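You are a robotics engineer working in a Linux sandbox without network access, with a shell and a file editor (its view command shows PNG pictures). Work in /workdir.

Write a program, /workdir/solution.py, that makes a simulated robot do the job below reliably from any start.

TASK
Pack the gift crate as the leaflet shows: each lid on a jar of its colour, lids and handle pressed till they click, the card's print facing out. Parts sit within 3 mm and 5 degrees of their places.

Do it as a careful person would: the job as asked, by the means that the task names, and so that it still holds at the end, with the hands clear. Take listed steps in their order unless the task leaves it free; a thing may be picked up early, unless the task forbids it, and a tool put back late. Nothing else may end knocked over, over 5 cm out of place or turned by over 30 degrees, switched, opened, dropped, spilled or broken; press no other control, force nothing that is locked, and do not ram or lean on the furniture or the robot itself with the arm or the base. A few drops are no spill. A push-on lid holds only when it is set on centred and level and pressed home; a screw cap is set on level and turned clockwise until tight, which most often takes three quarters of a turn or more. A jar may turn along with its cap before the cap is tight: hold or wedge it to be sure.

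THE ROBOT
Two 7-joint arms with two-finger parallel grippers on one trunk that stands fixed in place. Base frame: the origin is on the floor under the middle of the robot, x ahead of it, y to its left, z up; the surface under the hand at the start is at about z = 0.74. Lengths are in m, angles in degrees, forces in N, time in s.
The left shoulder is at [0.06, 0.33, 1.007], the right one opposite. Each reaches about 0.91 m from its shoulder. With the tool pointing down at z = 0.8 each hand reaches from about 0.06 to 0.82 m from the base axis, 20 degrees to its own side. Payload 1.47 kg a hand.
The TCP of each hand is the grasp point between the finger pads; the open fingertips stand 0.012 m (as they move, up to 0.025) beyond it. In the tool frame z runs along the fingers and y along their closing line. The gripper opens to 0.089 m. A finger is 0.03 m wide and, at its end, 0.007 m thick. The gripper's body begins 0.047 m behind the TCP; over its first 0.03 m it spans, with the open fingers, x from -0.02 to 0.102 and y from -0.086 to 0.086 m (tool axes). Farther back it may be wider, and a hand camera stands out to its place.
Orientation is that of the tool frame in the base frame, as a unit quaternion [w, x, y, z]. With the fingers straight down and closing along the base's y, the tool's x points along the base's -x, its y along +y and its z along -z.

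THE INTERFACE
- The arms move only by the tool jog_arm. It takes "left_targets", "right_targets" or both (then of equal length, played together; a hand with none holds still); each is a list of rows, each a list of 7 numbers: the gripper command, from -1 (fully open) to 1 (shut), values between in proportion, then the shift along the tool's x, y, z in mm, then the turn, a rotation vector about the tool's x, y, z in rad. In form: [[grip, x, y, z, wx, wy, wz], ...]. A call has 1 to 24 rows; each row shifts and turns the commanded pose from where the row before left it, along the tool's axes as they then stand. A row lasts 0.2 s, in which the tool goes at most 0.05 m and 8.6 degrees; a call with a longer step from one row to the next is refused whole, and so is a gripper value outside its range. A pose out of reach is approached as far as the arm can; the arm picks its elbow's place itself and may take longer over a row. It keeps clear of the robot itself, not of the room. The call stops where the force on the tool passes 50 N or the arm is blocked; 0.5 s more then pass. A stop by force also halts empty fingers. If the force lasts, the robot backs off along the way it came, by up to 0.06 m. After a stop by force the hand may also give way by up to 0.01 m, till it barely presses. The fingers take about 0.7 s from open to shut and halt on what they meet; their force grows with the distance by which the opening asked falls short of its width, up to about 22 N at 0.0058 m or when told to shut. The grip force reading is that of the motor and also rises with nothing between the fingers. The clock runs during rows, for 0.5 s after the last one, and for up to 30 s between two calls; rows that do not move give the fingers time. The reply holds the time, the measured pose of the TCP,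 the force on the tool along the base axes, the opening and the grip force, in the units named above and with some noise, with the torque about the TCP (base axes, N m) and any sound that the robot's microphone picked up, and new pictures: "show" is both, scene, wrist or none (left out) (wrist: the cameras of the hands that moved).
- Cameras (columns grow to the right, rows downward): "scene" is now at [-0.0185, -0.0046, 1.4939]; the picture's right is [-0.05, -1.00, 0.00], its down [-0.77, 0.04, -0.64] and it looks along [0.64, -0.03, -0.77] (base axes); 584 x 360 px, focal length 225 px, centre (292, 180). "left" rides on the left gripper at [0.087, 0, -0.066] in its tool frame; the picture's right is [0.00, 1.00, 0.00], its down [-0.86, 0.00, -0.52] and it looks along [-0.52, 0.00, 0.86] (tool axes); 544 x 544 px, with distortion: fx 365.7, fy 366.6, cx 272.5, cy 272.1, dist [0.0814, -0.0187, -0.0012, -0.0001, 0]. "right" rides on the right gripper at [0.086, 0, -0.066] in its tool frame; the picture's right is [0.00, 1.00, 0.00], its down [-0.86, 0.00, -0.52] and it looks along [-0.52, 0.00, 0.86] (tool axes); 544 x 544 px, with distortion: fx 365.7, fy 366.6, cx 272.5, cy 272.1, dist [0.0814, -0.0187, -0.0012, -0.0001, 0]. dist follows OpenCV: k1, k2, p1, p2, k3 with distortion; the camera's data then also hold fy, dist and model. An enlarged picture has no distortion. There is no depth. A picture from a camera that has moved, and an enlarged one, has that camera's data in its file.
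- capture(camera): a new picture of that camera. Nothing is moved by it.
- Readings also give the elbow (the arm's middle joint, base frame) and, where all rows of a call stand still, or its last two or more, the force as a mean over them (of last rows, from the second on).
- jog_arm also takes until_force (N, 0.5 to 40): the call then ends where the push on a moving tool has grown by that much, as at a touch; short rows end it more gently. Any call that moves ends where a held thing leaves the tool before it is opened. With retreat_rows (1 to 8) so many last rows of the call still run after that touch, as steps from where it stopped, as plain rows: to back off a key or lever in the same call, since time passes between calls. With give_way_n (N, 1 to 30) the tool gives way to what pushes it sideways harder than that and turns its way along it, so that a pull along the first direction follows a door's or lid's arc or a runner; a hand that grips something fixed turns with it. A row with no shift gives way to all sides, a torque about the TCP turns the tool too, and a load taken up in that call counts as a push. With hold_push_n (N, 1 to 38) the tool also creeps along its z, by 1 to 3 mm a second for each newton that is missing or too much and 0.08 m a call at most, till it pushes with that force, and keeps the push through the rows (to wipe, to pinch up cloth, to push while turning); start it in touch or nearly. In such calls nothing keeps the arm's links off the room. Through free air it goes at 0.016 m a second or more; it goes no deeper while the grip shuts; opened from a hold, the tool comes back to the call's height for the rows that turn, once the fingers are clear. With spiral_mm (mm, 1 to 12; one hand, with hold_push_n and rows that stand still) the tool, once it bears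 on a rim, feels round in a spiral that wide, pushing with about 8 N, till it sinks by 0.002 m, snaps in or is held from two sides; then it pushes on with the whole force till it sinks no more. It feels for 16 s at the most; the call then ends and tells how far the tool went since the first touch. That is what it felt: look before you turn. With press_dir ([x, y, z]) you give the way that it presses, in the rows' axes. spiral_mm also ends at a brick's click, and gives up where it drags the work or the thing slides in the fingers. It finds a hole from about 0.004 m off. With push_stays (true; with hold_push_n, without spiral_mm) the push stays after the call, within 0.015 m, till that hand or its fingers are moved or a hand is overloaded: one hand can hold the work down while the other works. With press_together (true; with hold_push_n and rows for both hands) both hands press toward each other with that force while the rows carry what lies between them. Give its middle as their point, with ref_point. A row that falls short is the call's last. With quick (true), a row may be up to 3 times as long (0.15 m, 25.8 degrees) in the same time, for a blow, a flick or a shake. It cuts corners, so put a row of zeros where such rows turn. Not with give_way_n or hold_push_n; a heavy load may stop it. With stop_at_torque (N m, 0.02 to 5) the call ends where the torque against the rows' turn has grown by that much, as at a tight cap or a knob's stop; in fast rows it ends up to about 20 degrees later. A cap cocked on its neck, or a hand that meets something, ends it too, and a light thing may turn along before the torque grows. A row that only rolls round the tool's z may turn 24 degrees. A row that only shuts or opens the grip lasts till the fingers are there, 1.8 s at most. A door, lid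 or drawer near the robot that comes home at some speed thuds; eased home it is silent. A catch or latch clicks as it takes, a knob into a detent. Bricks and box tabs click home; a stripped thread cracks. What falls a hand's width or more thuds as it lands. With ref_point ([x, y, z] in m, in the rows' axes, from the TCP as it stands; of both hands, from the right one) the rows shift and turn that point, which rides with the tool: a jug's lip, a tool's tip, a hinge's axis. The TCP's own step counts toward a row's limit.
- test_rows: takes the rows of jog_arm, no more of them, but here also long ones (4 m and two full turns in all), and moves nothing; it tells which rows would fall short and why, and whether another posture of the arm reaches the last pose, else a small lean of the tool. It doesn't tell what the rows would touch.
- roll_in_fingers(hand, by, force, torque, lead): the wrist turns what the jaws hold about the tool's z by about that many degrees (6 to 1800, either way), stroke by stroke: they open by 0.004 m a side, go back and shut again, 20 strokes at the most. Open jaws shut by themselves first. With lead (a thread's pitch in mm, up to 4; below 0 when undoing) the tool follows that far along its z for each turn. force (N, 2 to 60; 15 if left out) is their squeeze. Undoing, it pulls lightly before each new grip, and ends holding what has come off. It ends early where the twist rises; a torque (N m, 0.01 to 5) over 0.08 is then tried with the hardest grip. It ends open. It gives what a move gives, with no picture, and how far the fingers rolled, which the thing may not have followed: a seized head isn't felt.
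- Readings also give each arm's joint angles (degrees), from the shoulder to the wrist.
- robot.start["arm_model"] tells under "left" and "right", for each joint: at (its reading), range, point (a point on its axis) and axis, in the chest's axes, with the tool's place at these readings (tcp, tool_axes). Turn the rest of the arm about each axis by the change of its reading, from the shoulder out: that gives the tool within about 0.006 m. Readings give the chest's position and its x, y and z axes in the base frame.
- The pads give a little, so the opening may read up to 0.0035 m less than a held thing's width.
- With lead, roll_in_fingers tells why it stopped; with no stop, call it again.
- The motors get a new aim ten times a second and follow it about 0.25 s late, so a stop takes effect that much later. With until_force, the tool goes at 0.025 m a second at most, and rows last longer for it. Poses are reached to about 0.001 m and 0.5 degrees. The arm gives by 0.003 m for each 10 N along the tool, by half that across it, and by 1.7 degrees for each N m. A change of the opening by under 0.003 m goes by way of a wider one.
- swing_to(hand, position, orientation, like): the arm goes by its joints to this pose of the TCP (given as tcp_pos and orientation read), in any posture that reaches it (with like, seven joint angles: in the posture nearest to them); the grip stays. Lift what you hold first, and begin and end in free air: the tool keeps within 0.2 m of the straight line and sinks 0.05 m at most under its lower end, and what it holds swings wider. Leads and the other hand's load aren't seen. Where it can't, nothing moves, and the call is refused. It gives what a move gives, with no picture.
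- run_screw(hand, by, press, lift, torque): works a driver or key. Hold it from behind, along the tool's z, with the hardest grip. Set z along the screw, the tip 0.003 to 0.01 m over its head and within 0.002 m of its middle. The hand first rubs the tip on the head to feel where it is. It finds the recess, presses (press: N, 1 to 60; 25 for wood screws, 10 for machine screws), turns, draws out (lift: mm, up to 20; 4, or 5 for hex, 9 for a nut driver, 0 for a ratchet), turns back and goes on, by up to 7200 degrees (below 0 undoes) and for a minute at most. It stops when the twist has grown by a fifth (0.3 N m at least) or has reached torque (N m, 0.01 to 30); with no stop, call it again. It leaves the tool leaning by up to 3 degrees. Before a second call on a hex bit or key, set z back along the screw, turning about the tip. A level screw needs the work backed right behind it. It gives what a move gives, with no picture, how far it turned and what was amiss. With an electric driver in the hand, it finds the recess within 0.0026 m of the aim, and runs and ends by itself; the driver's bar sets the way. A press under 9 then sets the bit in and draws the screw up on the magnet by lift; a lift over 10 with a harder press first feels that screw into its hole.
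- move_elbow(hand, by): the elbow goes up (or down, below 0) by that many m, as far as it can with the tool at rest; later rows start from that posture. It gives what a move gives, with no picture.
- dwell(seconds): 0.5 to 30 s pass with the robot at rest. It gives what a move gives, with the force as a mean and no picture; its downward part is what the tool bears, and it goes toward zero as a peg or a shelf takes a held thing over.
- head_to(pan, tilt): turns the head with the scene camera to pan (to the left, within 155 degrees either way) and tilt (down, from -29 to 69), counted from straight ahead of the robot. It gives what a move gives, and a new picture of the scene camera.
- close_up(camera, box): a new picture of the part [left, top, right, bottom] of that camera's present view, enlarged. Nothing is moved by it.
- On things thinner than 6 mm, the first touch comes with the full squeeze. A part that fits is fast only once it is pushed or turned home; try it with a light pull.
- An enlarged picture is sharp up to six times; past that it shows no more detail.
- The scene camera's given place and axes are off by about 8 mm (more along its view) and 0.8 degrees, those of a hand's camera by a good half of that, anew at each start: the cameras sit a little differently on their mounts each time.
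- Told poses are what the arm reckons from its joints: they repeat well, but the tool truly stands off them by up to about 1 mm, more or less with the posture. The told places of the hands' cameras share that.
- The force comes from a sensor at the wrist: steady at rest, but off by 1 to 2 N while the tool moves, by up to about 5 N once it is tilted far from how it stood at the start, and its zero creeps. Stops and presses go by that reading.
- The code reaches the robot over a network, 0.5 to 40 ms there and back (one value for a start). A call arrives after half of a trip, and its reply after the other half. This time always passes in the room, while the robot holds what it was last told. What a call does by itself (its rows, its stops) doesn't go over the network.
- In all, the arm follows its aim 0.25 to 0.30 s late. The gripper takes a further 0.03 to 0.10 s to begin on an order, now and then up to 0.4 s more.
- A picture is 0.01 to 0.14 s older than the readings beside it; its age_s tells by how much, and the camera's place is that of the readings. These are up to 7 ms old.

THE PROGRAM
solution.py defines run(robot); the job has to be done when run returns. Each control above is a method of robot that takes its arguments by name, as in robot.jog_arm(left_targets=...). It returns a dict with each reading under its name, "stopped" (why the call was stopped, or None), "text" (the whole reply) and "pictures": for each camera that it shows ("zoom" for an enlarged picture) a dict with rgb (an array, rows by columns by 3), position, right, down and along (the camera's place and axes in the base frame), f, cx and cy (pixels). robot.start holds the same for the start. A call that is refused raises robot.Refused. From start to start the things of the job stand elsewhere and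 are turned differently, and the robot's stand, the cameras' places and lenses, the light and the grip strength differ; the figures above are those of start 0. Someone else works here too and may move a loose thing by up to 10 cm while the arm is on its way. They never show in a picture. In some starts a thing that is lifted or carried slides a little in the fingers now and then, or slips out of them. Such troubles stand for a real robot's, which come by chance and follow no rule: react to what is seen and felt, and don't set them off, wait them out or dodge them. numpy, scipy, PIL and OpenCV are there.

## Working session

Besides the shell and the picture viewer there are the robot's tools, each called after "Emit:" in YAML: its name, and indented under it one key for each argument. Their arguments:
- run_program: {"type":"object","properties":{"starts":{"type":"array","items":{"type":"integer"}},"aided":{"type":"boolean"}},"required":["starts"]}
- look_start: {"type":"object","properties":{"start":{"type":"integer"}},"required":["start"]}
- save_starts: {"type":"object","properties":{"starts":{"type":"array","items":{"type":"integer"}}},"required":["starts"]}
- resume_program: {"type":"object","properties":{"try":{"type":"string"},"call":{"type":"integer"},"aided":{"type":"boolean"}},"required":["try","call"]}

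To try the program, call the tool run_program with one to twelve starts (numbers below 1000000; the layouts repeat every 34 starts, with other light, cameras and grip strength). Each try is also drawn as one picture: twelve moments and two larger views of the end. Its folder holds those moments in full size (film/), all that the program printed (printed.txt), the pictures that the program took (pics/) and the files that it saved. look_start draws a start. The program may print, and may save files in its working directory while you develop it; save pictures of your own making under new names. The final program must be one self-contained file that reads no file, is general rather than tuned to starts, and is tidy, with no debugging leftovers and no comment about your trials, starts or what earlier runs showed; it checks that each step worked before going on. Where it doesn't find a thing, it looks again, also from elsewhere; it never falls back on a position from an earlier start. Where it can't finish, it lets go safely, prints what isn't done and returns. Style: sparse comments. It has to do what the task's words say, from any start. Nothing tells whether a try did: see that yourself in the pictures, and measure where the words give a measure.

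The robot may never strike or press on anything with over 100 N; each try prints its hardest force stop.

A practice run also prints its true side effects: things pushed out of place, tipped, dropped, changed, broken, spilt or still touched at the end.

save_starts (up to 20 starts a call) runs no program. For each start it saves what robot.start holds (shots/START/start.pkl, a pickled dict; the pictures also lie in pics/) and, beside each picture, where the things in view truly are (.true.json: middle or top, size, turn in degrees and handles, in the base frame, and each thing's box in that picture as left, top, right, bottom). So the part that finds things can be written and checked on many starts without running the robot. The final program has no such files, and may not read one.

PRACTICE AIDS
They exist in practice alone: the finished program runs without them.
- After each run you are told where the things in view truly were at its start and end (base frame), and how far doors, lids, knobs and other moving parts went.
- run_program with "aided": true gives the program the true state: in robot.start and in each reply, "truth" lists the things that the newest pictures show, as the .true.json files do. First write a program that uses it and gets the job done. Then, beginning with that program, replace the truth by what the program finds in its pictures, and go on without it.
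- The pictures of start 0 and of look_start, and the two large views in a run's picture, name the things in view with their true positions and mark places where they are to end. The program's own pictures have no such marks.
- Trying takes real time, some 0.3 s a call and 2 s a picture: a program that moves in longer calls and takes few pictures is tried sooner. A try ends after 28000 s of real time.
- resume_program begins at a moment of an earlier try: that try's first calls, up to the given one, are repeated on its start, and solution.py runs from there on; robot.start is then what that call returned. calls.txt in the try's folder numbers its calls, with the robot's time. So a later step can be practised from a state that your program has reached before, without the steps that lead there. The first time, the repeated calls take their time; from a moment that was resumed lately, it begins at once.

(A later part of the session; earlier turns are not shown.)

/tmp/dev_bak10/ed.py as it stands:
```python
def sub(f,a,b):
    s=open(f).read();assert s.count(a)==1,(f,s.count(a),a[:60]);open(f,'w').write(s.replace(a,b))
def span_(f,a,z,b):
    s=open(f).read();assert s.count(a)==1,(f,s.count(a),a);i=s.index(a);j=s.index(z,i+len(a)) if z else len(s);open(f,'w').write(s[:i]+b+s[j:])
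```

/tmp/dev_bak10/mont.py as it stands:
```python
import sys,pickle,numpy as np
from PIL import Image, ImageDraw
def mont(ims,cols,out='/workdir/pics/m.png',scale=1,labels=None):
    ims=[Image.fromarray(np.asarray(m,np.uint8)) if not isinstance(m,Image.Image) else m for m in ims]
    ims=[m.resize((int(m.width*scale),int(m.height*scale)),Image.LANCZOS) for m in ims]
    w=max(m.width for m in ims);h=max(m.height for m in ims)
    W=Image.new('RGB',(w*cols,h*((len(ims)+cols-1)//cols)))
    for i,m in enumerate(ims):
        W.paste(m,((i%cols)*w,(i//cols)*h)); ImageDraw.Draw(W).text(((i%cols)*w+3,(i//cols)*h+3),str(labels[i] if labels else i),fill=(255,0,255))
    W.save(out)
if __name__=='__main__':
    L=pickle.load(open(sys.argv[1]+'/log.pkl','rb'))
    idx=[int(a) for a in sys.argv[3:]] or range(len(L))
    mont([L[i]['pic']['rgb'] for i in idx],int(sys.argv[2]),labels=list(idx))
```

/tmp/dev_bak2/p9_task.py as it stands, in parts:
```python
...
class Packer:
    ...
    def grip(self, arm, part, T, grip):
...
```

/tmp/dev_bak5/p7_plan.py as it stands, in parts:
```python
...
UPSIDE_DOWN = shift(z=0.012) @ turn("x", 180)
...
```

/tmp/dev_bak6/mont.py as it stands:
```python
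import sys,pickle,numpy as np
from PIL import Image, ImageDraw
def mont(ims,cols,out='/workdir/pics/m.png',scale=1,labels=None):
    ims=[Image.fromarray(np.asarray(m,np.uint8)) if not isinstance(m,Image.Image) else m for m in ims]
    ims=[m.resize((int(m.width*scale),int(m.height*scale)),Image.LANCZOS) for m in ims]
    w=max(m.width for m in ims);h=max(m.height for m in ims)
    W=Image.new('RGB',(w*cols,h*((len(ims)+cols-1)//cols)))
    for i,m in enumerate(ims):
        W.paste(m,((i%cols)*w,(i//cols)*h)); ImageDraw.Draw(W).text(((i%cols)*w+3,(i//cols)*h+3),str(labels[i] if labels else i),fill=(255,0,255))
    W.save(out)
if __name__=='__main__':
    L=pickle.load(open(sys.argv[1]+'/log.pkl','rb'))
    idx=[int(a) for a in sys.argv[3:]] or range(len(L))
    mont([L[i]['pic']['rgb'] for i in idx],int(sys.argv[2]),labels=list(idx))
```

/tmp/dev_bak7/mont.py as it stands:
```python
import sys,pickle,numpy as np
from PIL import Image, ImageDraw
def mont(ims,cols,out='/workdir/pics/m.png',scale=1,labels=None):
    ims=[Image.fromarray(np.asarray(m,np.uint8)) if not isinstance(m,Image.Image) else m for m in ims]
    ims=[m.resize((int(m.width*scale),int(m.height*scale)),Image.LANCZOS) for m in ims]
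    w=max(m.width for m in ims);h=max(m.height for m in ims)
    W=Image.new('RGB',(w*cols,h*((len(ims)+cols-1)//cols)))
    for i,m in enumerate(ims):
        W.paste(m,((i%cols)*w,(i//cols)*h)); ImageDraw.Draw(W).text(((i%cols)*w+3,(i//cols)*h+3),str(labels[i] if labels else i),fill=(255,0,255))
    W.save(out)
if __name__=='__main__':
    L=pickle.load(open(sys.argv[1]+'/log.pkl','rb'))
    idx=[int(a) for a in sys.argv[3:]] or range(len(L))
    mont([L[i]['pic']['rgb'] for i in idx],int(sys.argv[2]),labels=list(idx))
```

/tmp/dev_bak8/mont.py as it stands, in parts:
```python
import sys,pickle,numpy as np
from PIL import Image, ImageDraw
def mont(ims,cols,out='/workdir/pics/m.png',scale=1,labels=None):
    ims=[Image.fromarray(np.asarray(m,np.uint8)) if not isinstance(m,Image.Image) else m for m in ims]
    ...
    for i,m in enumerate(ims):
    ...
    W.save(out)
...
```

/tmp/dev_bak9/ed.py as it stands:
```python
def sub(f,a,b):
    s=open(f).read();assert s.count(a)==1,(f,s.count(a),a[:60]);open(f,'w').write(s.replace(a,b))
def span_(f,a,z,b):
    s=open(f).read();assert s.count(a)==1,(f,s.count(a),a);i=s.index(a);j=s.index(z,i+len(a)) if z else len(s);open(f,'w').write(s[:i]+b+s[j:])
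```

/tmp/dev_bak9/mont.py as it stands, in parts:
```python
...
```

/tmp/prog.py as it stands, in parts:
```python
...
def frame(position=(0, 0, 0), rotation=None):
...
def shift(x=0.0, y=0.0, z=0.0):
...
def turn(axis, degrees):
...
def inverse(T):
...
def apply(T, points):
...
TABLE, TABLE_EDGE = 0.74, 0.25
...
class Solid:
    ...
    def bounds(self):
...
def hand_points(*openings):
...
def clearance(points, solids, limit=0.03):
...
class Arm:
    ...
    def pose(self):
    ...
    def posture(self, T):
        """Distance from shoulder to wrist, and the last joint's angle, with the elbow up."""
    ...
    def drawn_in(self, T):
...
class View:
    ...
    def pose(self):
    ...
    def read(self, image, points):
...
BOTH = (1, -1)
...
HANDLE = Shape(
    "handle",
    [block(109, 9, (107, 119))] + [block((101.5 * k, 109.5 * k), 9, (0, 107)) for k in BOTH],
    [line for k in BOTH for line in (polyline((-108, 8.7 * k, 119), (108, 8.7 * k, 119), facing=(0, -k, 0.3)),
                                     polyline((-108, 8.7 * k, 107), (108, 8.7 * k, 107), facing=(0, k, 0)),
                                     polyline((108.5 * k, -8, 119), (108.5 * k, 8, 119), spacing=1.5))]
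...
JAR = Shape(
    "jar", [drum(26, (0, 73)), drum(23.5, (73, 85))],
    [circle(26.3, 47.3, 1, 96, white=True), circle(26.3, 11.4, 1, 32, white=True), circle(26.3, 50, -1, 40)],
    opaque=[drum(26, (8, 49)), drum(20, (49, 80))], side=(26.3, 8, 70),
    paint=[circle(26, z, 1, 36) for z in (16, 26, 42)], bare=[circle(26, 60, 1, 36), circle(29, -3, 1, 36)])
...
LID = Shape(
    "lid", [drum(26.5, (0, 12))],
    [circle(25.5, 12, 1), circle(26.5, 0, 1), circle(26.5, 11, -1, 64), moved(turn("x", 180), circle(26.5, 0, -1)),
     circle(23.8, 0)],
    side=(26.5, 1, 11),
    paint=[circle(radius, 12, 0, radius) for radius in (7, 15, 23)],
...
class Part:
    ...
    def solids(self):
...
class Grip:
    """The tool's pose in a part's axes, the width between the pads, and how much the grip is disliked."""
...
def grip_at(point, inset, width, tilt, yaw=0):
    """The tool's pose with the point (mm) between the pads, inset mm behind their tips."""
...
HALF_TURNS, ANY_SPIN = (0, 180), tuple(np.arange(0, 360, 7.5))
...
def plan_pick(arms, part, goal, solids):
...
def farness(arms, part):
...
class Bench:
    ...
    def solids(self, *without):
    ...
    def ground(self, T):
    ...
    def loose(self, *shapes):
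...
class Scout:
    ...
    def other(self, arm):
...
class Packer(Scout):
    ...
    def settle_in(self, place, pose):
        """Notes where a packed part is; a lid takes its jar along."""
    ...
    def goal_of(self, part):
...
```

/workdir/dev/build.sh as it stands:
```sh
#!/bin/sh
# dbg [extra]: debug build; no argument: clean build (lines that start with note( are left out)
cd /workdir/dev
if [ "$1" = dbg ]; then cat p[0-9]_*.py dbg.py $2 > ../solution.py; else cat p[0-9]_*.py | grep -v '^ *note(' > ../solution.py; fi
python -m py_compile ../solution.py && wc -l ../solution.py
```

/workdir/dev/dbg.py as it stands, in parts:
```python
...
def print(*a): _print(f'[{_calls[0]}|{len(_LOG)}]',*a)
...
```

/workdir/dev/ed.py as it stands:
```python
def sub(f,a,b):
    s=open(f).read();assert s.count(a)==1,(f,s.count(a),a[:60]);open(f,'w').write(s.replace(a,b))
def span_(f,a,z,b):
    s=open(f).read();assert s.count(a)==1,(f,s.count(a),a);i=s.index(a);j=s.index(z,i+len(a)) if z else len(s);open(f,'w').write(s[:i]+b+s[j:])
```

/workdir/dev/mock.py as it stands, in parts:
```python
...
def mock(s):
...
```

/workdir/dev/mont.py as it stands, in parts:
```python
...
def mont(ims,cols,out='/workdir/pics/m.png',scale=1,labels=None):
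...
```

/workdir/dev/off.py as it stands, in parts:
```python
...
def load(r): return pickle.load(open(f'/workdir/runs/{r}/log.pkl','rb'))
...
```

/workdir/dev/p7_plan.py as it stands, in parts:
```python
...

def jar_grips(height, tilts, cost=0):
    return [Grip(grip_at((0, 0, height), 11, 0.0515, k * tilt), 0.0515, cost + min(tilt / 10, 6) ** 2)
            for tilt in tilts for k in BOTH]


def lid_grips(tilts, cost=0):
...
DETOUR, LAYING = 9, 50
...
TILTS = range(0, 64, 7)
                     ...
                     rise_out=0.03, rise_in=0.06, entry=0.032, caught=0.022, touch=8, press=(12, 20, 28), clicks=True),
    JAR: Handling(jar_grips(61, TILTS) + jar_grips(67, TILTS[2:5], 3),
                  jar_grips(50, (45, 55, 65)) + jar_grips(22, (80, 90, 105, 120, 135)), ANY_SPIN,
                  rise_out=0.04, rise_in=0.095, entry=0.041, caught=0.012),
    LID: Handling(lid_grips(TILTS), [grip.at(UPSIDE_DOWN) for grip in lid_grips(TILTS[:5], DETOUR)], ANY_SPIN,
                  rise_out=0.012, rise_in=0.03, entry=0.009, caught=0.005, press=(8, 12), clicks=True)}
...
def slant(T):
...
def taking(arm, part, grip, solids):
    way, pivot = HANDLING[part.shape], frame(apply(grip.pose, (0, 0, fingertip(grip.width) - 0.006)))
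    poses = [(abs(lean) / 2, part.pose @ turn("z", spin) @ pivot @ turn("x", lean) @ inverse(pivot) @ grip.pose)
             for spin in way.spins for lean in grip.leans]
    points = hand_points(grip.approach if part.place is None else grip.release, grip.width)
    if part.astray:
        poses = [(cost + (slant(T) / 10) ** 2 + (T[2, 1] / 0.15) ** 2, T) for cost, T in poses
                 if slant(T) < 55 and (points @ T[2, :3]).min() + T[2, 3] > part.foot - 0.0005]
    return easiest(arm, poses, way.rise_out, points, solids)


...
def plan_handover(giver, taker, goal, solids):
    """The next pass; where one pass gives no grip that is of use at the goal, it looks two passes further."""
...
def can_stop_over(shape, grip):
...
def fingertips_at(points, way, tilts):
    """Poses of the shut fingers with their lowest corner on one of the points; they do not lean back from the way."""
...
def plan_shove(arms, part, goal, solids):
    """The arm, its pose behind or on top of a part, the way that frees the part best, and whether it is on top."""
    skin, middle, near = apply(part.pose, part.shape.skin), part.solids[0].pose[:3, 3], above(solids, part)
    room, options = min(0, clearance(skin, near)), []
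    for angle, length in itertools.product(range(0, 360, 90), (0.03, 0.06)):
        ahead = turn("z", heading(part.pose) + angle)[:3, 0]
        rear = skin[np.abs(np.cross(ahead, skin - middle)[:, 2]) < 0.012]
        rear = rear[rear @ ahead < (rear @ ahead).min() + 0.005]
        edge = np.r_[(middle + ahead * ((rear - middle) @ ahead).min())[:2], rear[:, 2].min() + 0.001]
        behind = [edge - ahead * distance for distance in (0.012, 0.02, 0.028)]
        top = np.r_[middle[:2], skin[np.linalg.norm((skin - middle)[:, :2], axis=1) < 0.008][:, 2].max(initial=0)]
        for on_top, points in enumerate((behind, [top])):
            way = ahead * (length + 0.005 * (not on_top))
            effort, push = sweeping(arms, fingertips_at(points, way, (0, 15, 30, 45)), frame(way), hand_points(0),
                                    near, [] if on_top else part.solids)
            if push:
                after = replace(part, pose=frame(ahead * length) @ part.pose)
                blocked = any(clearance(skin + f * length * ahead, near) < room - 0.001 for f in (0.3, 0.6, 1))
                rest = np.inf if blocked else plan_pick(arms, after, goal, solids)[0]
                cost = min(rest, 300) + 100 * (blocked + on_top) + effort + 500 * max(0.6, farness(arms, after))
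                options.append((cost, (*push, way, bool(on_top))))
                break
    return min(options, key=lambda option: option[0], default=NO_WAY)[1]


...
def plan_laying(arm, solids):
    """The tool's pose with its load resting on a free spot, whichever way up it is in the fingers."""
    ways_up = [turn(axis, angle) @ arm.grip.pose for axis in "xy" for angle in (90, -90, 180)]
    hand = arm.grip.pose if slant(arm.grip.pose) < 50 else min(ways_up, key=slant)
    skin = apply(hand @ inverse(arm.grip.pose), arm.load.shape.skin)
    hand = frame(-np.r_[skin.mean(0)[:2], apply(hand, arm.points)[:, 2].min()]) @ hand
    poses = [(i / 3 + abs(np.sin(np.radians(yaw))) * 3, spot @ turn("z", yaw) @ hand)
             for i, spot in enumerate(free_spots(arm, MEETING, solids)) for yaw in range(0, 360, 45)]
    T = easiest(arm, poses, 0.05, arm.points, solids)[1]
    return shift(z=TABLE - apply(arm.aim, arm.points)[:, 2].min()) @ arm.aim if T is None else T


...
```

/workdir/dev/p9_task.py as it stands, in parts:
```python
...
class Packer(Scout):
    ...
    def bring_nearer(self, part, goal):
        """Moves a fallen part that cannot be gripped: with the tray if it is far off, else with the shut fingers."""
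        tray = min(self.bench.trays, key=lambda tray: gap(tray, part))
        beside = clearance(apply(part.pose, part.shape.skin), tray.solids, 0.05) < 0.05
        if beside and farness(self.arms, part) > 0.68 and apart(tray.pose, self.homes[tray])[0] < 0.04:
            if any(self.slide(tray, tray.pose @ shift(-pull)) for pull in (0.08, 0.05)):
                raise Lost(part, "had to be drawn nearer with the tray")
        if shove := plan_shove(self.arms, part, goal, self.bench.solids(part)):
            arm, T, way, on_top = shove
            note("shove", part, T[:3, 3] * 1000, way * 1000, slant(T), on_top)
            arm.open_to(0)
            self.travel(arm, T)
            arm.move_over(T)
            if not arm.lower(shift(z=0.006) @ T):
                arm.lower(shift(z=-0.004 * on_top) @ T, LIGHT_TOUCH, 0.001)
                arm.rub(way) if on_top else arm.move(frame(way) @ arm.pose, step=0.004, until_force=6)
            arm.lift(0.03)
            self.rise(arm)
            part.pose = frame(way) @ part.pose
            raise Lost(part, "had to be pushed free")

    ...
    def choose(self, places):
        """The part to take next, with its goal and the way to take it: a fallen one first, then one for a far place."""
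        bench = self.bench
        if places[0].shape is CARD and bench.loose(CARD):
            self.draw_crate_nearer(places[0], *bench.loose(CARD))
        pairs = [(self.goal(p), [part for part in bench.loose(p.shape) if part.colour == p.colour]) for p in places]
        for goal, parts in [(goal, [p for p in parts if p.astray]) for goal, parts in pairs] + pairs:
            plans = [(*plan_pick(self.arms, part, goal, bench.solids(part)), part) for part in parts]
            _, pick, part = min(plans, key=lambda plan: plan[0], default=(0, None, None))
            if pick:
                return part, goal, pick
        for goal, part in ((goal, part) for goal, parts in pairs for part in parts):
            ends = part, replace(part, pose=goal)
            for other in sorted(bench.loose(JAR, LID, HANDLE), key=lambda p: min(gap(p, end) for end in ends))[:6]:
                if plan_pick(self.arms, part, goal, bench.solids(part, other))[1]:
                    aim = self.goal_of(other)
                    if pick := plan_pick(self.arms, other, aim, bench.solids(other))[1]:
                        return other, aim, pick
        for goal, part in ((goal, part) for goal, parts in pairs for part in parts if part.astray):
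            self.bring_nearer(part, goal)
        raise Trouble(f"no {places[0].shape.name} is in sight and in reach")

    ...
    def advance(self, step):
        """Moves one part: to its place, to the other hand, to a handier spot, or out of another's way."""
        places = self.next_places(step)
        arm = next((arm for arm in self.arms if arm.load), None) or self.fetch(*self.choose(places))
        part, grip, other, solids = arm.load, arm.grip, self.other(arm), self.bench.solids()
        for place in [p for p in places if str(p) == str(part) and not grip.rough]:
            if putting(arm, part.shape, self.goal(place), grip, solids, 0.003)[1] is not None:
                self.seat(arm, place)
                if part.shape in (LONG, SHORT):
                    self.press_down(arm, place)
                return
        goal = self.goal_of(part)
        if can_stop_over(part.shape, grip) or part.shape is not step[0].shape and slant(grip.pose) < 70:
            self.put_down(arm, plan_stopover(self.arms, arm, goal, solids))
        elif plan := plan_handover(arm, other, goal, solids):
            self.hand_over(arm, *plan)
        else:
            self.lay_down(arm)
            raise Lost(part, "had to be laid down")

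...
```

```bash
cd /workdir/dev; cat > t63.py <<'E'
from mock import *
def scene(s):
    pk=mock(s);B=pk.bench
    for pl in pk.places[:3]:
        p=next(p for p in B.loose(pl.shape));pl.part=p;p.tray=None;pk.settle_in(pl,B.crate.pose@pl.pose)
    B.start=B.loose(JAR,LID);B.parts=[p for p in B.parts if p not in B.start]
    return pk
if __name__=='__main__':
    pk=scene(14);B=pk.bench;arm=pk.arms[0]
    part=Part(JAR,shift(.924,.145,TABLE),'green');goal=pk.goal_of(part)
    print(plan_pick(pk.arms,part,goal,B.solids())[0])
    for h,inset in ((61,11),(67,11),(67,6),(55,6),(45,6),(35,6)):
      for tilt in (49,56,63,70,77):
        out=[]
        for k in BOTH:
            g=Grip(grip_at((0,0,h),inset,.0515,k*tilt),.0515)
            for spin in ANY_SPIN:
                T=part.pose@turn('z',spin)@g.pose;st,roll=arm.posture(T)
                if st<.65 and abs(roll)<158:
                    pts=hand_points(g.approach,g.width)
                    out.append((spin,k,round(st,3),round(roll),round(1000*min(clearance(apply(arm.drawn_in(shift(z=l)@T),pts),B.solids()) for l in np.arange(0,.13,.02)),1),round(1000*clearance(apply(T,pts),B.solids()),1),round(apply(T,pts[pts[:,2]<-.045])[:,2].min()-TABLE,3)))
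        print(h,inset,tilt,sorted(out,key=lambda o:-o[4])[:3])
E
python t63.py | sed 's/np.float64//g'
```

```text
52.691107381977474
61 11 49 [((157.5), 1, (0.647), -21, (-1.0), (-1.0), (0.078)), ((165.0), 1, (0.646), -6, (-2.9), (-3.0), (0.078)), ((172.5), 1, (0.646), 9, (-6.1), (-6.3), (0.078))]
61 11 56 [((150.0), 1, (0.644), -42, (1.5), (1.5), (0.065)), ((330.0), -1, (0.644), 138, (1.5), (1.5), (0.023)), ((157.5), 1, (0.64), -27, (-0.7), (-0.7), (0.065))]
61 11 63 [((142.5), 1, (0.645), -65, (4.3), (4.3), (0.052)), ((322.5), -1, (0.645), 115, (4.3), (4.3), (0.007)), ((150.0), 1, (0.639), -54, (2.0), (2.0), (0.052))]
61 11 70 [((142.5), 1, (0.642), -78, (5.1), (5.1), (0.039)), ((322.5), -1, (0.642), 102, (5.1), (5.1), (-0.009)), ((150.0), 1, (0.638), -71, (2.4), (2.4), (0.039))]
61 11 77 [((142.5), 1, (0.642), -93, (6.0), (6.0), (0.027)), ((322.5), -1, (0.642), 87, (6.0), (6.0), (-0.025)), ((150.0), 1, (0.638), -92, (2.9), (2.9), (0.027))]
67 11 49 [((157.5), 1, (0.647), -21, (-1.0), (-1.0), (0.084)), ((165.0), 1, (0.645), -6, (-2.4), (-1.8), (0.084)), ((172.5), 1, (0.645), 9, (-6.3), (-6.3), (0.084))]
67 11 56 [((142.5), 1, (0.649), -54, (3.7), (3.7), (0.071)), ((322.5), -1, (0.649), 126, (3.7), (3.7), (0.029)), ((150.0), 1, (0.643), -42, (1.5), (1.5), (0.071))]
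67 11 63 [((142.5), 1, (0.644), -64, (4.3), (4.3), (0.058)), ((322.5), -1, (0.644), 116, (4.3), (4.3), (0.013)), ((150.0), 1, (0.638), -53, (2.0), (2.0), (0.058))]
67 11 70 [((142.5), 1, (0.641), -77, (5.1), (5.1), (0.045)), ((322.5), -1, (0.641), 103, (5.1), (5.1), (-0.003)), ((150.0), 1, (0.637), -70, (2.4), (2.4), (0.045))]
67 11 77 [((142.5), 1, (0.64), -92, (6.0), (6.0), (0.033)), ((322.5), -1, (0.64), 88, (6.0), (6.0), (-0.019)), ((150.0), 1, (0.636), -91, (2.9), (2.9), (0.033))]
67 6 49 [((150.0), 1, (0.647), -34, (3.1), (3.0), (0.087)), ((330.0), -1, (0.647), 146, (3.1), (3.0), (0.047)), ((157.5), 1, (0.643), -21, (0.4), (0.4), (0.087))]
67 6 56 [((142.5), 1, (0.645), -54, (6.2), (6.2), (0.074)), ((322.5), -1, (0.645), 126, (6.2), (6.2), (0.032)), ((150.0), 1, (0.638), -42, (3.6), (3.6), (0.074))]
67 6 63 [((142.5), 1, (0.64), -64, (7.1), (7.1), (0.06)), ((150.0), 1, (0.634), -53, (4.2), (4.2), (0.06)), ((322.5), -1, (0.64), 116, (3.7), (3.7), (0.015))]
67 6 70 [((135.0), 1, (0.647), -82, (10.8), (10.8), (0.047)), ((315.0), -1, (0.647), 98, (10.8), (10.8), (-0.002)), ((142.5), 1, (0.637), -77, (8.0), (8.0), (0.047))]
67 6 77 [((135.0), 1, (0.647), -93, (11.9), (11.9), (0.034)), ((315.0), -1, (0.647), 87, (11.9), (11.9), (-0.018)), ((142.5), 1, (0.636), -92, (9.0), (9.0), (0.034))]
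55 6 49 [((150.0), 1, (0.649), -35, (3.0), (3.0), (0.075)), ((330.0), -1, (0.649), 145, (3.0), (3.0), (0.035)), ((157.5), 1, (0.644), -21, (0.4), (0.4), (0.075))]
55 6 56 [((142.5), 1, (0.647), -54, (6.2), (6.2), (0.062)), ((322.5), -1, (0.647), 126, (6.2), (6.2), (0.02)), ((150.0), 1, (0.64), -43, (3.6), (3.6), (0.062))]
55 6 63 [((142.5), 1, (0.642), -65, (7.1), (7.1), (0.048)), ((150.0), 1, (0.636), -55, (4.2), (4.2), (0.048)), ((322.5), -1, (0.642), 115, (1.5), (1.5), (0.003))]
55 6 70 [((135.0), 1, (0.65), -84, (10.8), (10.8), (0.035)), ((315.0), -1, (0.65), 96, (9.6), (10.8), (-0.014)), ((142.5), 1, (0.639), -79, (8.0), (8.0), (0.035))]
55 6 77 [((135.0), 1, (0.649), -95, (11.9), (11.9), (0.022)), ((315.0), -1, (0.649), 85, (11.9), (11.9), (-0.03)), ((142.5), 1, (0.639), -94, (9.0), (9.0), (0.022))]
45 6 49 [((157.5), 1, (0.646), -22, (0.4), (0.4), (0.065)), ((165.0), 1, (0.644), -6, (-2.0), (-2.0), (0.065)), ((172.5), 1, (0.644), 10, (-5.8), (-5.8), (0.065))]
45 6 56 [((142.5), 1, (0.649), -55, (6.2), (6.2), (0.052)), ((150.0), 1, (0.642), -44, (3.6), (3.6), (0.052)), ((322.5), -1, (0.649), 125, (2.1), (-0.7), (0.01))]
45 6 63 [((142.5), 1, (0.644), -67, (7.1), (7.1), (0.038)), ((150.0), 1, (0.638), -56, (4.2), (4.2), (0.038)), ((157.5), 1, (0.637), -39, (1.3), (1.3), (0.038))]
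45 6 70 [((142.5), 1, (0.641), -80, (8.0), (8.0), (0.025)), ((150.0), 1, (0.637), -74, (4.8), (4.8), (0.025)), ((322.5), -1, (0.641), 100, (3.1), (3.1), (-0.024))]
45 6 77 [((142.5), 1, (0.641), -96, (8.5), (8.5), (0.012)), ((322.5), -1, (0.641), 84, (7.9), (9.0), (-0.04)), ((150.0), 1, (0.637), -96, (5.3), (5.3), (0.012))]
35 6 49 [((157.5), 1, (0.647), -22, (0.4), (0.4), (0.055)), ((337.5), -1, (0.647), 158, (0.4), (0.4), (0.015)), ((165.0), 1, (0.646), -6, (-2.0), (-2.0), (0.055))]
35 6 56 [((150.0), 1, (0.644), -44, (3.6), (3.6), (0.042)), ((157.5), 1, (0.641), -29, (0.9), (0.9), (0.042)), ((165.0), 1, (0.64), -8, (-1.1), (-1.1), (0.042))]
35 6 63 [((142.5), 1, (0.646), -68, (7.1), (7.1), (0.028)), ((150.0), 1, (0.64), -57, (4.2), (4.2), (0.028)), ((157.5), 1, (0.639), -40, (1.3), (1.3), (0.028))]
35 6 70 [((142.5), 1, (0.644), -82, (8.0), (8.0), (0.015)), ((150.0), 1, (0.639), -76, (4.8), (4.8), (0.015)), ((322.5), -1, (0.644), 98, (3.6), (7.0), (-0.034))]
35 6 77 [((322.5), -1, (0.644), 83, (6.1), (6.1), (-0.05)), ((142.5), 1, (0.644), -97, (0.7), (0.7), (0.002)), ((150.0), 1, (0.639), -98, (0.1), (0.1), (0.002))]
```

```bash
cd /workdir/dev; cp -r /workdir/dev /tmp/dev_bak11 2>/dev/null; cat > t64.py <<'E'
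from t63 import *
rng=np.random.default_rng(1);bad=[];n=0;t0=time.time()
for s in [0,1,2,3,4,5,6,7,8,9,14,44,45,46,47,49,50,51,52,53]:
    pk=scene(s);B=pk.bench;S=B.solids()
    for p in B.start*3:
        a=rng.uniform(0,6.283);d=rng.uniform(.03,.1);q=Part(p.shape,B.ground(shift(d*np.cos(a),d*np.sin(a))@p.pose),p.colour)
        sk=apply(shift(z=.001)@q.pose,q.shape.skin)
        if clearance(np.vstack([sk,q.middle]),S)<.0005 or q.pose[0,3]<.28: continue
        n+=1
        if farness(pk.arms,q)<.76 and clearance(sk[sk[:,2]>sk[:,2].min()+.009],[x for x in S if x.bounds[1][2]>TABLE+.005])>.025: continue
        c=plan_pick(pk.arms,q,pk.goal_of(q),S)[0]
        if c==np.inf: bad.append((s,q.shape.name,q.colour,q.pose));print(s,q,q.pose[:2,3],round(farness(pk.arms,q),3),round(clearance(sk[sk[:,2]>sk[:,2].min()+.009],[x for x in S if x.bounds[1][2]>TABLE+.005]),3),flush=True)
    if time.time()-t0>150: break
print(len(bad),n,s);pickle.dump(bad,open('/tmp/bad.pkl','wb'))
E
timeout 300 python t64.py
```

```text
0 red jar [0.9404 0.2007] 0.89 0.011
0 green lid [ 0.5954 -0.4276] 0.544 0.012
1 green lid [ 0.5969 -0.5157] 0.568 0.009
4 red lid [ 0.6704 -0.3338] 0.61 0.005
6 green lid [ 0.5801 -0.4176] 0.527 0.018
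14 green jar [0.9789 0.1462] 0.937 0.021
46 green lid [ 0.6885 -0.4735] 0.645 0.013
49 yellow jar [0.9173 0.2909] 0.858 0.015
50 red jar [0.9612 0.2614] 0.904 0.03
50 red jar [0.9895 0.2843] 0.931 0.011
50 green lid [ 0.9733 -0.2826] 0.915 0.027
51 green lid [ 0.9715 -0.4634] 0.921 0.029
52 green lid [ 0.7618 -0.4319] 0.709 0.006
53 green lid [ 0.7303 -0.4459] 0.68 0.011
14 510 53
```

```bash
cd /workdir/dev; cat cardtest.py; cat > _e.py <<'E'
from ed import *
sub('p7_plan.py','''def jar_grips(height, tilts, cost=0):
    return [Grip(grip_at((0, 0, height), 11, 0.0515, k * tilt), 0.0515, cost + min(tilt / 10, 6) ** 2)''','''def jar_grips(height, tilts, cost=0, inset=11):
    return [Grip(grip_at((0, 0, height), inset, 0.0515, k * tilt), 0.0515, cost + min(tilt / 10, 6) ** 2)''')
sub('p7_plan.py','''jar_grips(61, TILTS) + jar_grips(67, TILTS[2:5], 3),''','''jar_grips(61, TILTS) + jar_grips(67, TILTS[2:5], 3) + jar_grips(64, (49, 58, 68), 20, inset=6),''')
sub('p7_plan.py','lid_grips(TILTS[:5], DETOUR)','lid_grips(TILTS, DETOUR)')
sub('p7_plan.py','if slant(T) < 55 and (points','if slant(T) < (65 if part.shape.side else 55)\n                 and (points')
E
python _e.py; cat > t65.py <<'E'
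from t63 import *
pk=scene(4);B=pk.bench
for xy in ((.93,-.28),(.9,-.3),(.88,-.5),(.86,-.25),(.92,.3),(.6,-.1)):
    part=Part(LID,shift(*xy,TABLE)@UPSIDE_DOWN,'yellow',astray=True);goal=B.crate.pose@pk.steps[3][4].pose;t=time.time()
    c,pick=plan_pick(pk.arms,part,goal,B.solids())
    print(xy,c,pick and (pick.arm.side,round(slant(pick.pose))),round(time.time()-t,1))
    if pick:
        a=pick.arm;a.load=part;a.grip=pick.grip;h=plan_handover(a,pk.other(a),goal,B.solids());print('  handover',h and (round(slant(h[1].pose)),slant(h[0]@a.grip.pose).round(),slant(h[0]@h[1].pose).round()))
        T=plan_laying(a,B.solids());print('  laying tilt',round(180-slant(T@inverse(a.grip.pose))));a.load=None
E
python t65.py
```

```text
_ls=leaflet_steps;_put=putting;_run3=run
def _put2(arm,shape,pose,grip,solids,spare=0.005):
    if shape is CARD and (arm.side=='right' or slant(grip.pose)>8 or abs(grip.pose[0,3])<.02): return NO_WAY
    return _put(arm,shape,pose,grip,solids,spare)
def run(robot):
    global leaflet_steps,putting
    if not any('crate' in t['name'] and 95<t['yaw']<107 for t in robot.start['truth']):
        leaflet_steps=lambda:_ls()[-1:];putting=_put2;CHECKS[CARD]=([CARD],0.0025)
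        mode=int(robot.start['pictures']['scene']['rgb'].sum())%2
        print('MODE',mode)
        if mode: HANDLING[CARD].grips[:]=[g for g in HANDLING[CARD].grips if slant(g.pose)<35]
    _run3(robot)
(0.93, -0.28) 88.79308885682676 ('right', 49) 0.8
  handover (0, np.float64(68.0), np.float64(70.0))
  laying tilt 90
(0.9, -0.3) 56.5298199229749 ('right', 35) 0.7
  handover (0, np.float64(77.0), np.float64(78.0))
  laying tilt 180
(0.88, -0.5) 56.31630111375406 ('right', 35) 0.7
  handover (0, np.float64(77.0), np.float64(78.0))
  laying tilt 180
(0.86, -0.25) 44.53365845284404 ('right', 28) 0.7
  handover (0, np.float64(83.0), np.float64(83.0))
  laying tilt 180
(0.92, 0.3) 106.15323388451145 ('left', 56) 0.7
  handover (0, np.float64(65.0), np.float64(67.0))
  laying tilt 90
(0.6, -0.1) 32.779704994998376 ('right', 14) 2.3
  handover (0, np.float64(88.0), np.float64(88.0))
  laying tilt 180
```

```bash
cd /workdir/dev; cat > _e.py <<'E'
from ed import *
sub('p7_plan.py','''    ways_up = [turn(axis, angle) @ arm.grip.pose for axis in "xy" for angle in (90, -90, 180)]
    hand = arm.grip.pose if slant(arm.grip.pose) < 50 else min(ways_up, key=slant)
    skin = apply(hand @ inverse(arm.grip.pose), arm.load.shape.skin)''','''    shape, held = arm.load.shape, arm.grip.pose
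    ways_up = [turn(axis, angle) @ held for axis in "xy" for angle in ((180,) if shape is LID else (90, -90, 180))]
    hand = held if slant(held) < 50 or can_stop_over(shape, arm.grip) else min(ways_up, key=slant)
    skin = apply(hand @ inverse(held), shape.skin)''')
sub('p7_plan.py','''        for on_top, points in enumerate((behind, [top])):''','''        for on_top, points in enumerate([behind] if part.shape is JAR and not part.astray else [behind, [top]]):''')
sub('p7_plan.py','fingertips_at(points, way, (0, 15, 30, 45)), frame(way), hand_points(0),','fingertips_at(points, way, range(0, 61, 15)), frame(way), hand_points(0),')
sub('p9_task.py','''        for goal, part in ((goal, part) for goal, parts in pairs for part in parts if part.astray):
''','''        for goal, part in ((goal, part) for goal, parts in pairs for part in parts):
''')
sub('p9_task.py','Moves a fallen part that cannot be gripped','Moves a part that cannot be gripped')
E
python _e.py; cat > t66.py <<'E'
from t63 import *
bad=pickle.load(open('/tmp/bad.pkl','rb'))+[(14,'jar','green',shift(.924,.145-d,TABLE)) for d in (0,.004,.008,.012)]
for s,n,c,T in bad:
    pk=scene(s);B=pk.bench;part=Part(SH[n],T,c);goal=pk.goal_of(part);t=time.time();S=B.solids()
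    cost,pick=plan_pick(pk.arms,part,goal,S);out=''
    if not pick:
        sh=plan_shove(pk.arms,part,goal,S)
        if sh: out=('shove',sh[2],round(slant(sh[1])),sh[3],'then',plan_pick(pk.arms,replace(part,pose=frame(sh[2])@T),goal,S)[0])
        out=(out,'without handle',plan_pick(pk.arms,part,goal,B.solids(*B.loose(HANDLE)))[0])
    print(s,part,T[:2,3],round(cost,1),pick and round(slant(pick.pose)),out,round(time.time()-t),flush=True)
E
timeout 500 python t66.py | sed 's/np.float64//g'
```

```text
0 red jar [0.9404 0.2007] 68.9 68  2
0 green lid [ 0.5954 -0.4276] inf None ('', 'without handle', (0.8083819293073289)) 6
1 green lid [ 0.5969 -0.5157] inf None ('', 'without handle', (1.3515103776154116)) 5
4 red lid [ 0.6704 -0.3338] inf None ('', 'without handle', (78.27327962179145)) 6
6 green lid [ 0.5801 -0.4176] inf None ('', 'without handle', (0.749372880562295)) 5
14 green jar [0.9789 0.1462] inf None ('', 'without handle', inf) 2
46 green lid [ 0.6885 -0.4735] inf None ('', 'without handle', (0.809188887144686)) 5
49 yellow jar [0.9173 0.2909] 68.4 58  2
50 red jar [0.9612 0.2614] inf None ('', 'without handle', inf) 3
50 red jar [0.9895 0.2843] inf None ('', 'without handle', inf) 3
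50 green lid [ 0.9733 -0.2826] inf None ('', 'without handle', inf) 1
51 green lid [ 0.9715 -0.4634] inf None ('', 'without handle', inf) 1
52 green lid [ 0.7618 -0.4319] inf None (('shove', array([-0.0599,  0.0042,  0.    ]), 15, True, 'then', (5.0585435233695275)), 'without handle', inf) 8
53 green lid [ 0.7303 -0.4459] inf None (('shove', array([0.035 , 0.0006, 0.    ]), 60, False, 'then', inf), 'without handle', (0.953827199794187)) 6
14 green jar [0.924 0.145] 52.7 63  1
14 green jar [0.924 0.141] 69.7 68  1
14 green jar [0.924 0.137] inf None ('', 'without handle', inf) 2
14 green jar [0.924 0.133] inf None ('', 'without handle', inf) 2
```

```bash
cd /workdir; ls runs/036_start32/pics | grep -v json | grep -v zoom | tail -42 | head -24 | tr '\n' ' '; python - <<'E'
import sys,json,glob; sys.path.insert(0,'dev')
from mont import mont
from PIL import Image
fs=[f for f in sorted(glob.glob('runs/036_start32/pics/*.png')) if 'zoom' not in f and 640<=int(f.split('/')[-1][:3])<=770]
for f in fs:
    j=json.load(open(f[:-3]+'json'));print(f[-14:],j['position'],j['along'])
mont([Image.open(f).convert('RGB') for f in fs[:12]],4,scale=.75,labels=[f[-14:] for f in fs])
E
```

```text
434_left.png 448_left.png 465_left.png 476_left.png 485_left.png 502_left.png 506_left.png 510_left.png 520_right.png 530_right.png 541_right.png 561_left.png 569_left.png 578_left.png 597_left.png 604_left.png 613_left.png 636_right.png 639_right.png 648_right.png 658_right.png 673_left.png 681_right.png 689_right.png /648_right.png [0.6429, -0.1996, 0.7819] [-0.7581, -0.5839, -0.2905]
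/658_right.png [0.5906, 0.0793, 0.8806] [0.4064, -0.8683, -0.2842]
s/673_left.png [0.4411, 0.1669, 1.1665] [-0.0007, -0.8316, -0.5553]
/681_right.png [0.6865, -0.1266, 0.8824] [-0.4033, 0.8583, -0.3175]
/689_right.png [0.6882, -0.125, 0.8824] [-0.41, 0.8571, -0.312]
/700_right.png [0.6879, -0.1252, 0.8812] [-0.4112, 0.8585, -0.3063]
/711_right.png [0.6869, -0.1262, 0.8805] [-0.404, 0.8621, -0.3061]
s/725_left.png [0.4399, 0.1663, 1.1685] [0.0022, -0.829, -0.5593]
/734_right.png [0.687, -0.1253, 0.8817] [-0.4061, 0.8581, -0.3141]
/745_right.png [0.6875, -0.1255, 0.8809] [-0.4056, 0.862, -0.304]
/755_right.png [0.6875, -0.125, 0.8819] [-0.4092, 0.8592, -0.3072]
/766_right.png [0.4115, -0.2775, 0.8808] [-0.476, 0.8274, -0.298]
```

View /workdir/pics/m.png

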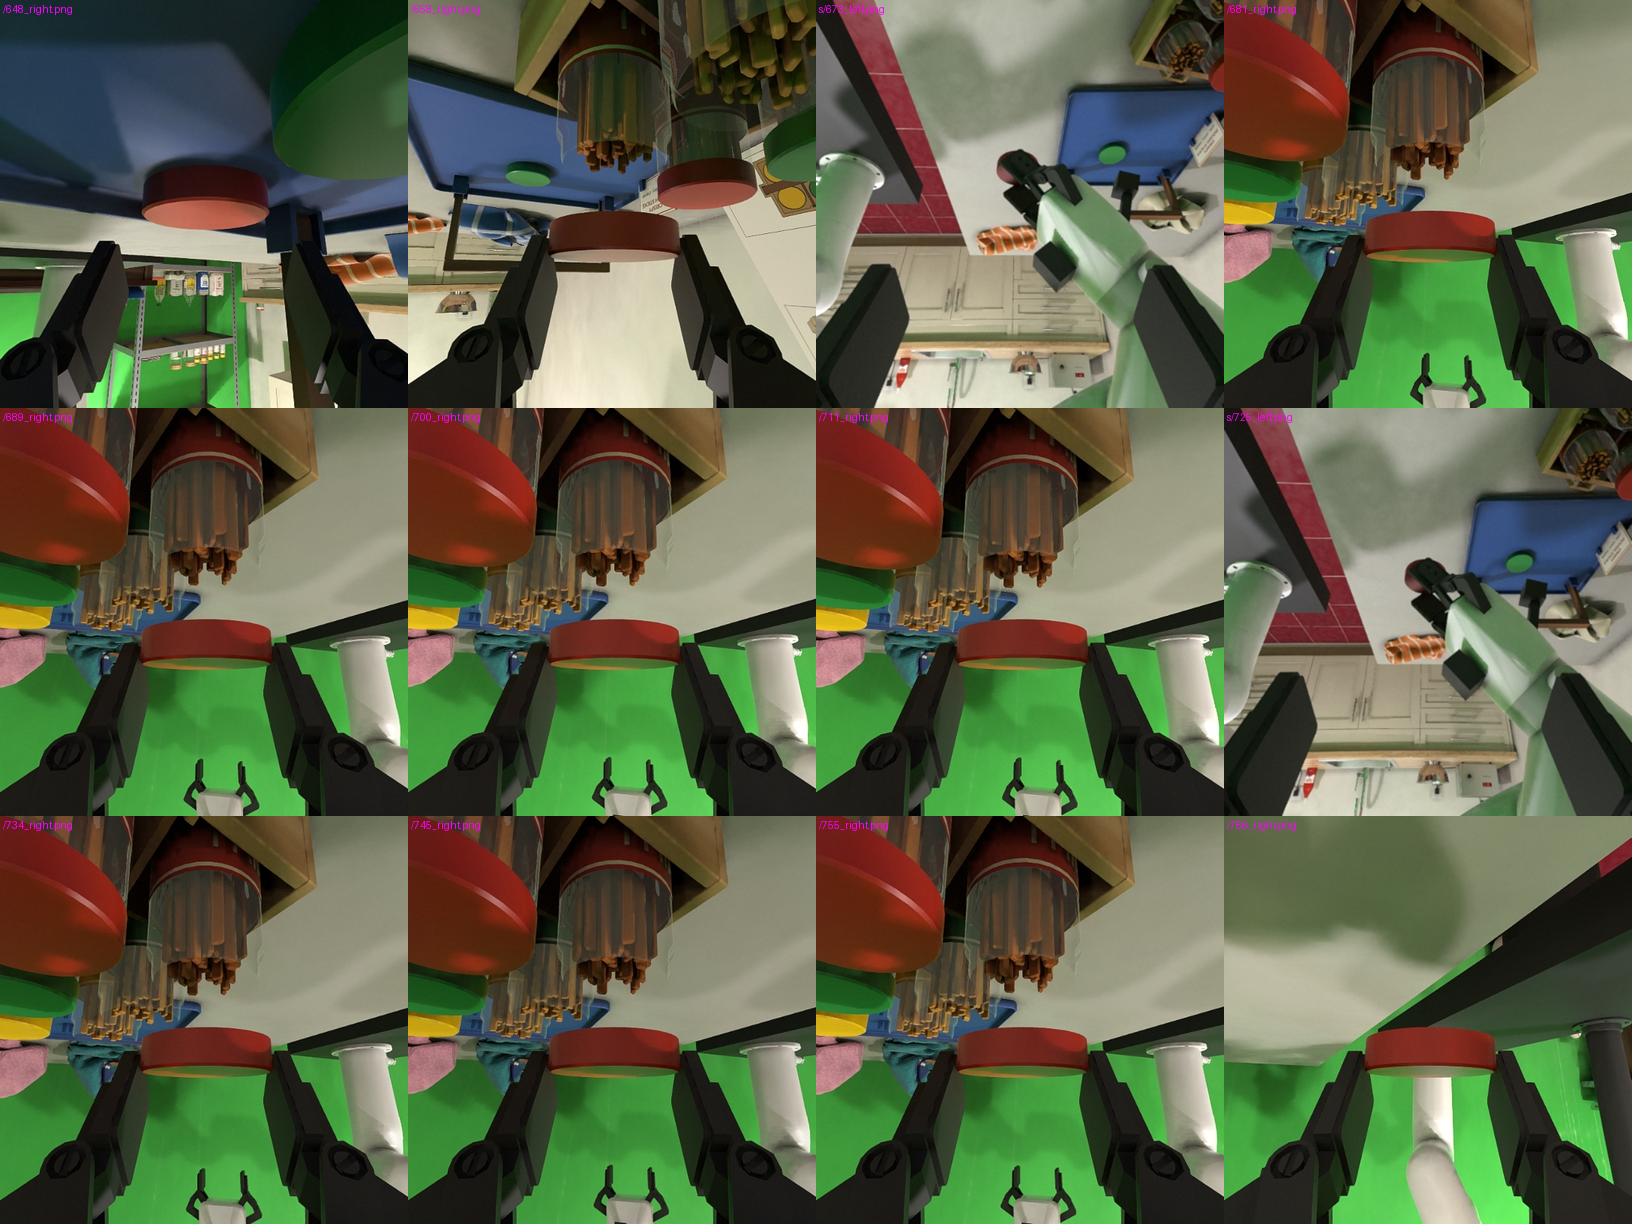

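```bash
cd /workdir/dev; python - <<'E'
from lib import *
import collections,json
# tilt of the hand at each look with a load over the crate, from the saved camera data of debug logs
res=collections.defaultdict(lambda:[0,0])
for d in sorted(glob.glob('/workdir/runs/0[23]*_start*')):
    if not os.path.exists(d+'/notes.txt') or not os.path.exists(d+'/log.pkl'): continue
    N=open(d+'/notes.txt').read().splitlines()
    ev=[(int(l.split('|')[1].split(']')[0]),l) for l in N if '] miss ' in l or '] press ' in l]
    if not ev: continue
    L=pickle.load(open(d+'/log.pkl','rb'));seen=set()
    for i,l in ev:
        e=L[i-1]
        if i in seen or not e['load'] or e['load'][0] not in('lid','jar'): continue
        seen.add(i);t=slant(e['tool']);sg=np.sign(e['tool'][2,0]) if t>3 else 0
        k=(e['load'][0],int(sg*round(t/7)*7));res[k]['] miss' in l]+=1
for k in sorted(res): print(k,res[k])
E
```

```text
('jar', 14) [0, 8]
('lid', -21) [4, 0]
('lid', -14) [2, 0]
('lid', -7) [12, 0]
('lid', 0) [124, 6]
('lid', 7) [23, 0]
('lid', 14) [6, 0]
('lid', 21) [5, 0]
('lid', 35) [2, 0]
('lid', 42) [2, 0]
```

```bash
cd /workdir/dev; cat > _e.py <<'E'
from ed import *
sub('p9_task.py','''        for place in [p for p in places if str(p) == str(part) and not grip.rough]:
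''','''        unsure = grip.rough or part.shape.side and slant(grip.pose) > 38
        for place in [p for p in places if str(p) == str(part) and not unsure]:
''')
E
python _e.py; ./build.sh; awk 'length>120' ../solution.py | wc -l; (timeout 200 python mock.py 14 & timeout 200 python mock.py 50; wait); cat endm.py; python endm.py 036_start30 036_start31 036_start33 036_start131 036_start165
```

```text
2349 ../solution.py
0
  show: clearance 0.074 [  0.48 128.61] [ 0.42 32.01]
  show: clearance 0.074 [  0.48 128.61] [ 0.41 33.01]
  show: clearance 0.074 [  0.48 128.61] [ 0.45 29.53]
put down red jar [0.336 0.16 ]
  show: clearance 0.074 [  0.48 128.61] [ 0.47 31.18]
  show: clearance 0.074 [  0.48 128.61] [ 0.42 33.46]
50 calls 529 65
  show: clearance 0.089 [  0.48 128.61] [ 0.31 38.68]
hand over short divider
  show: clearance 0.084 [  0.48 128.61] [ 0.53 29.92]
  show: clearance 0.084 [  0.48 128.61] [ 0.33 36.18]
put down handle [ 0.399 -0.18 ]
  show: clearance 0.074 [  0.48 128.61] [ 0.47 31.18]
  show: clearance 0.081 [  0.48 128.61] [   0.46 -139.5 ]
14 calls 549 135
import sys,glob,re,os
from PIL import Image,ImageDraw
ds=sys.argv[1:];W=400;ims=[]
for d in ds:
    f=sorted([p for p in glob.glob(f'/workdir/runs/{d}/pics/*.png') if 'left' in p or 'right' in p],key=lambda p:int(os.path.basename(p).split('_')[0]))[-3:]
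    row=[]
    for p in f:
        im=Image.open(p).convert('RGB').crop((72,72,472,472));ImageDraw.Draw(im).text((3,3),d+' '+os.path.basename(p),fill=(255,0,255));row.append(im)
    ims.append(row)
M=Image.new('RGB',(W*3,W*len(ims)))
for i,r in enumerate(ims):
    for j,im in enumerate(r):M.paste(im,(j*W,i*W))
M.save('/workdir/pics/m.png')
```

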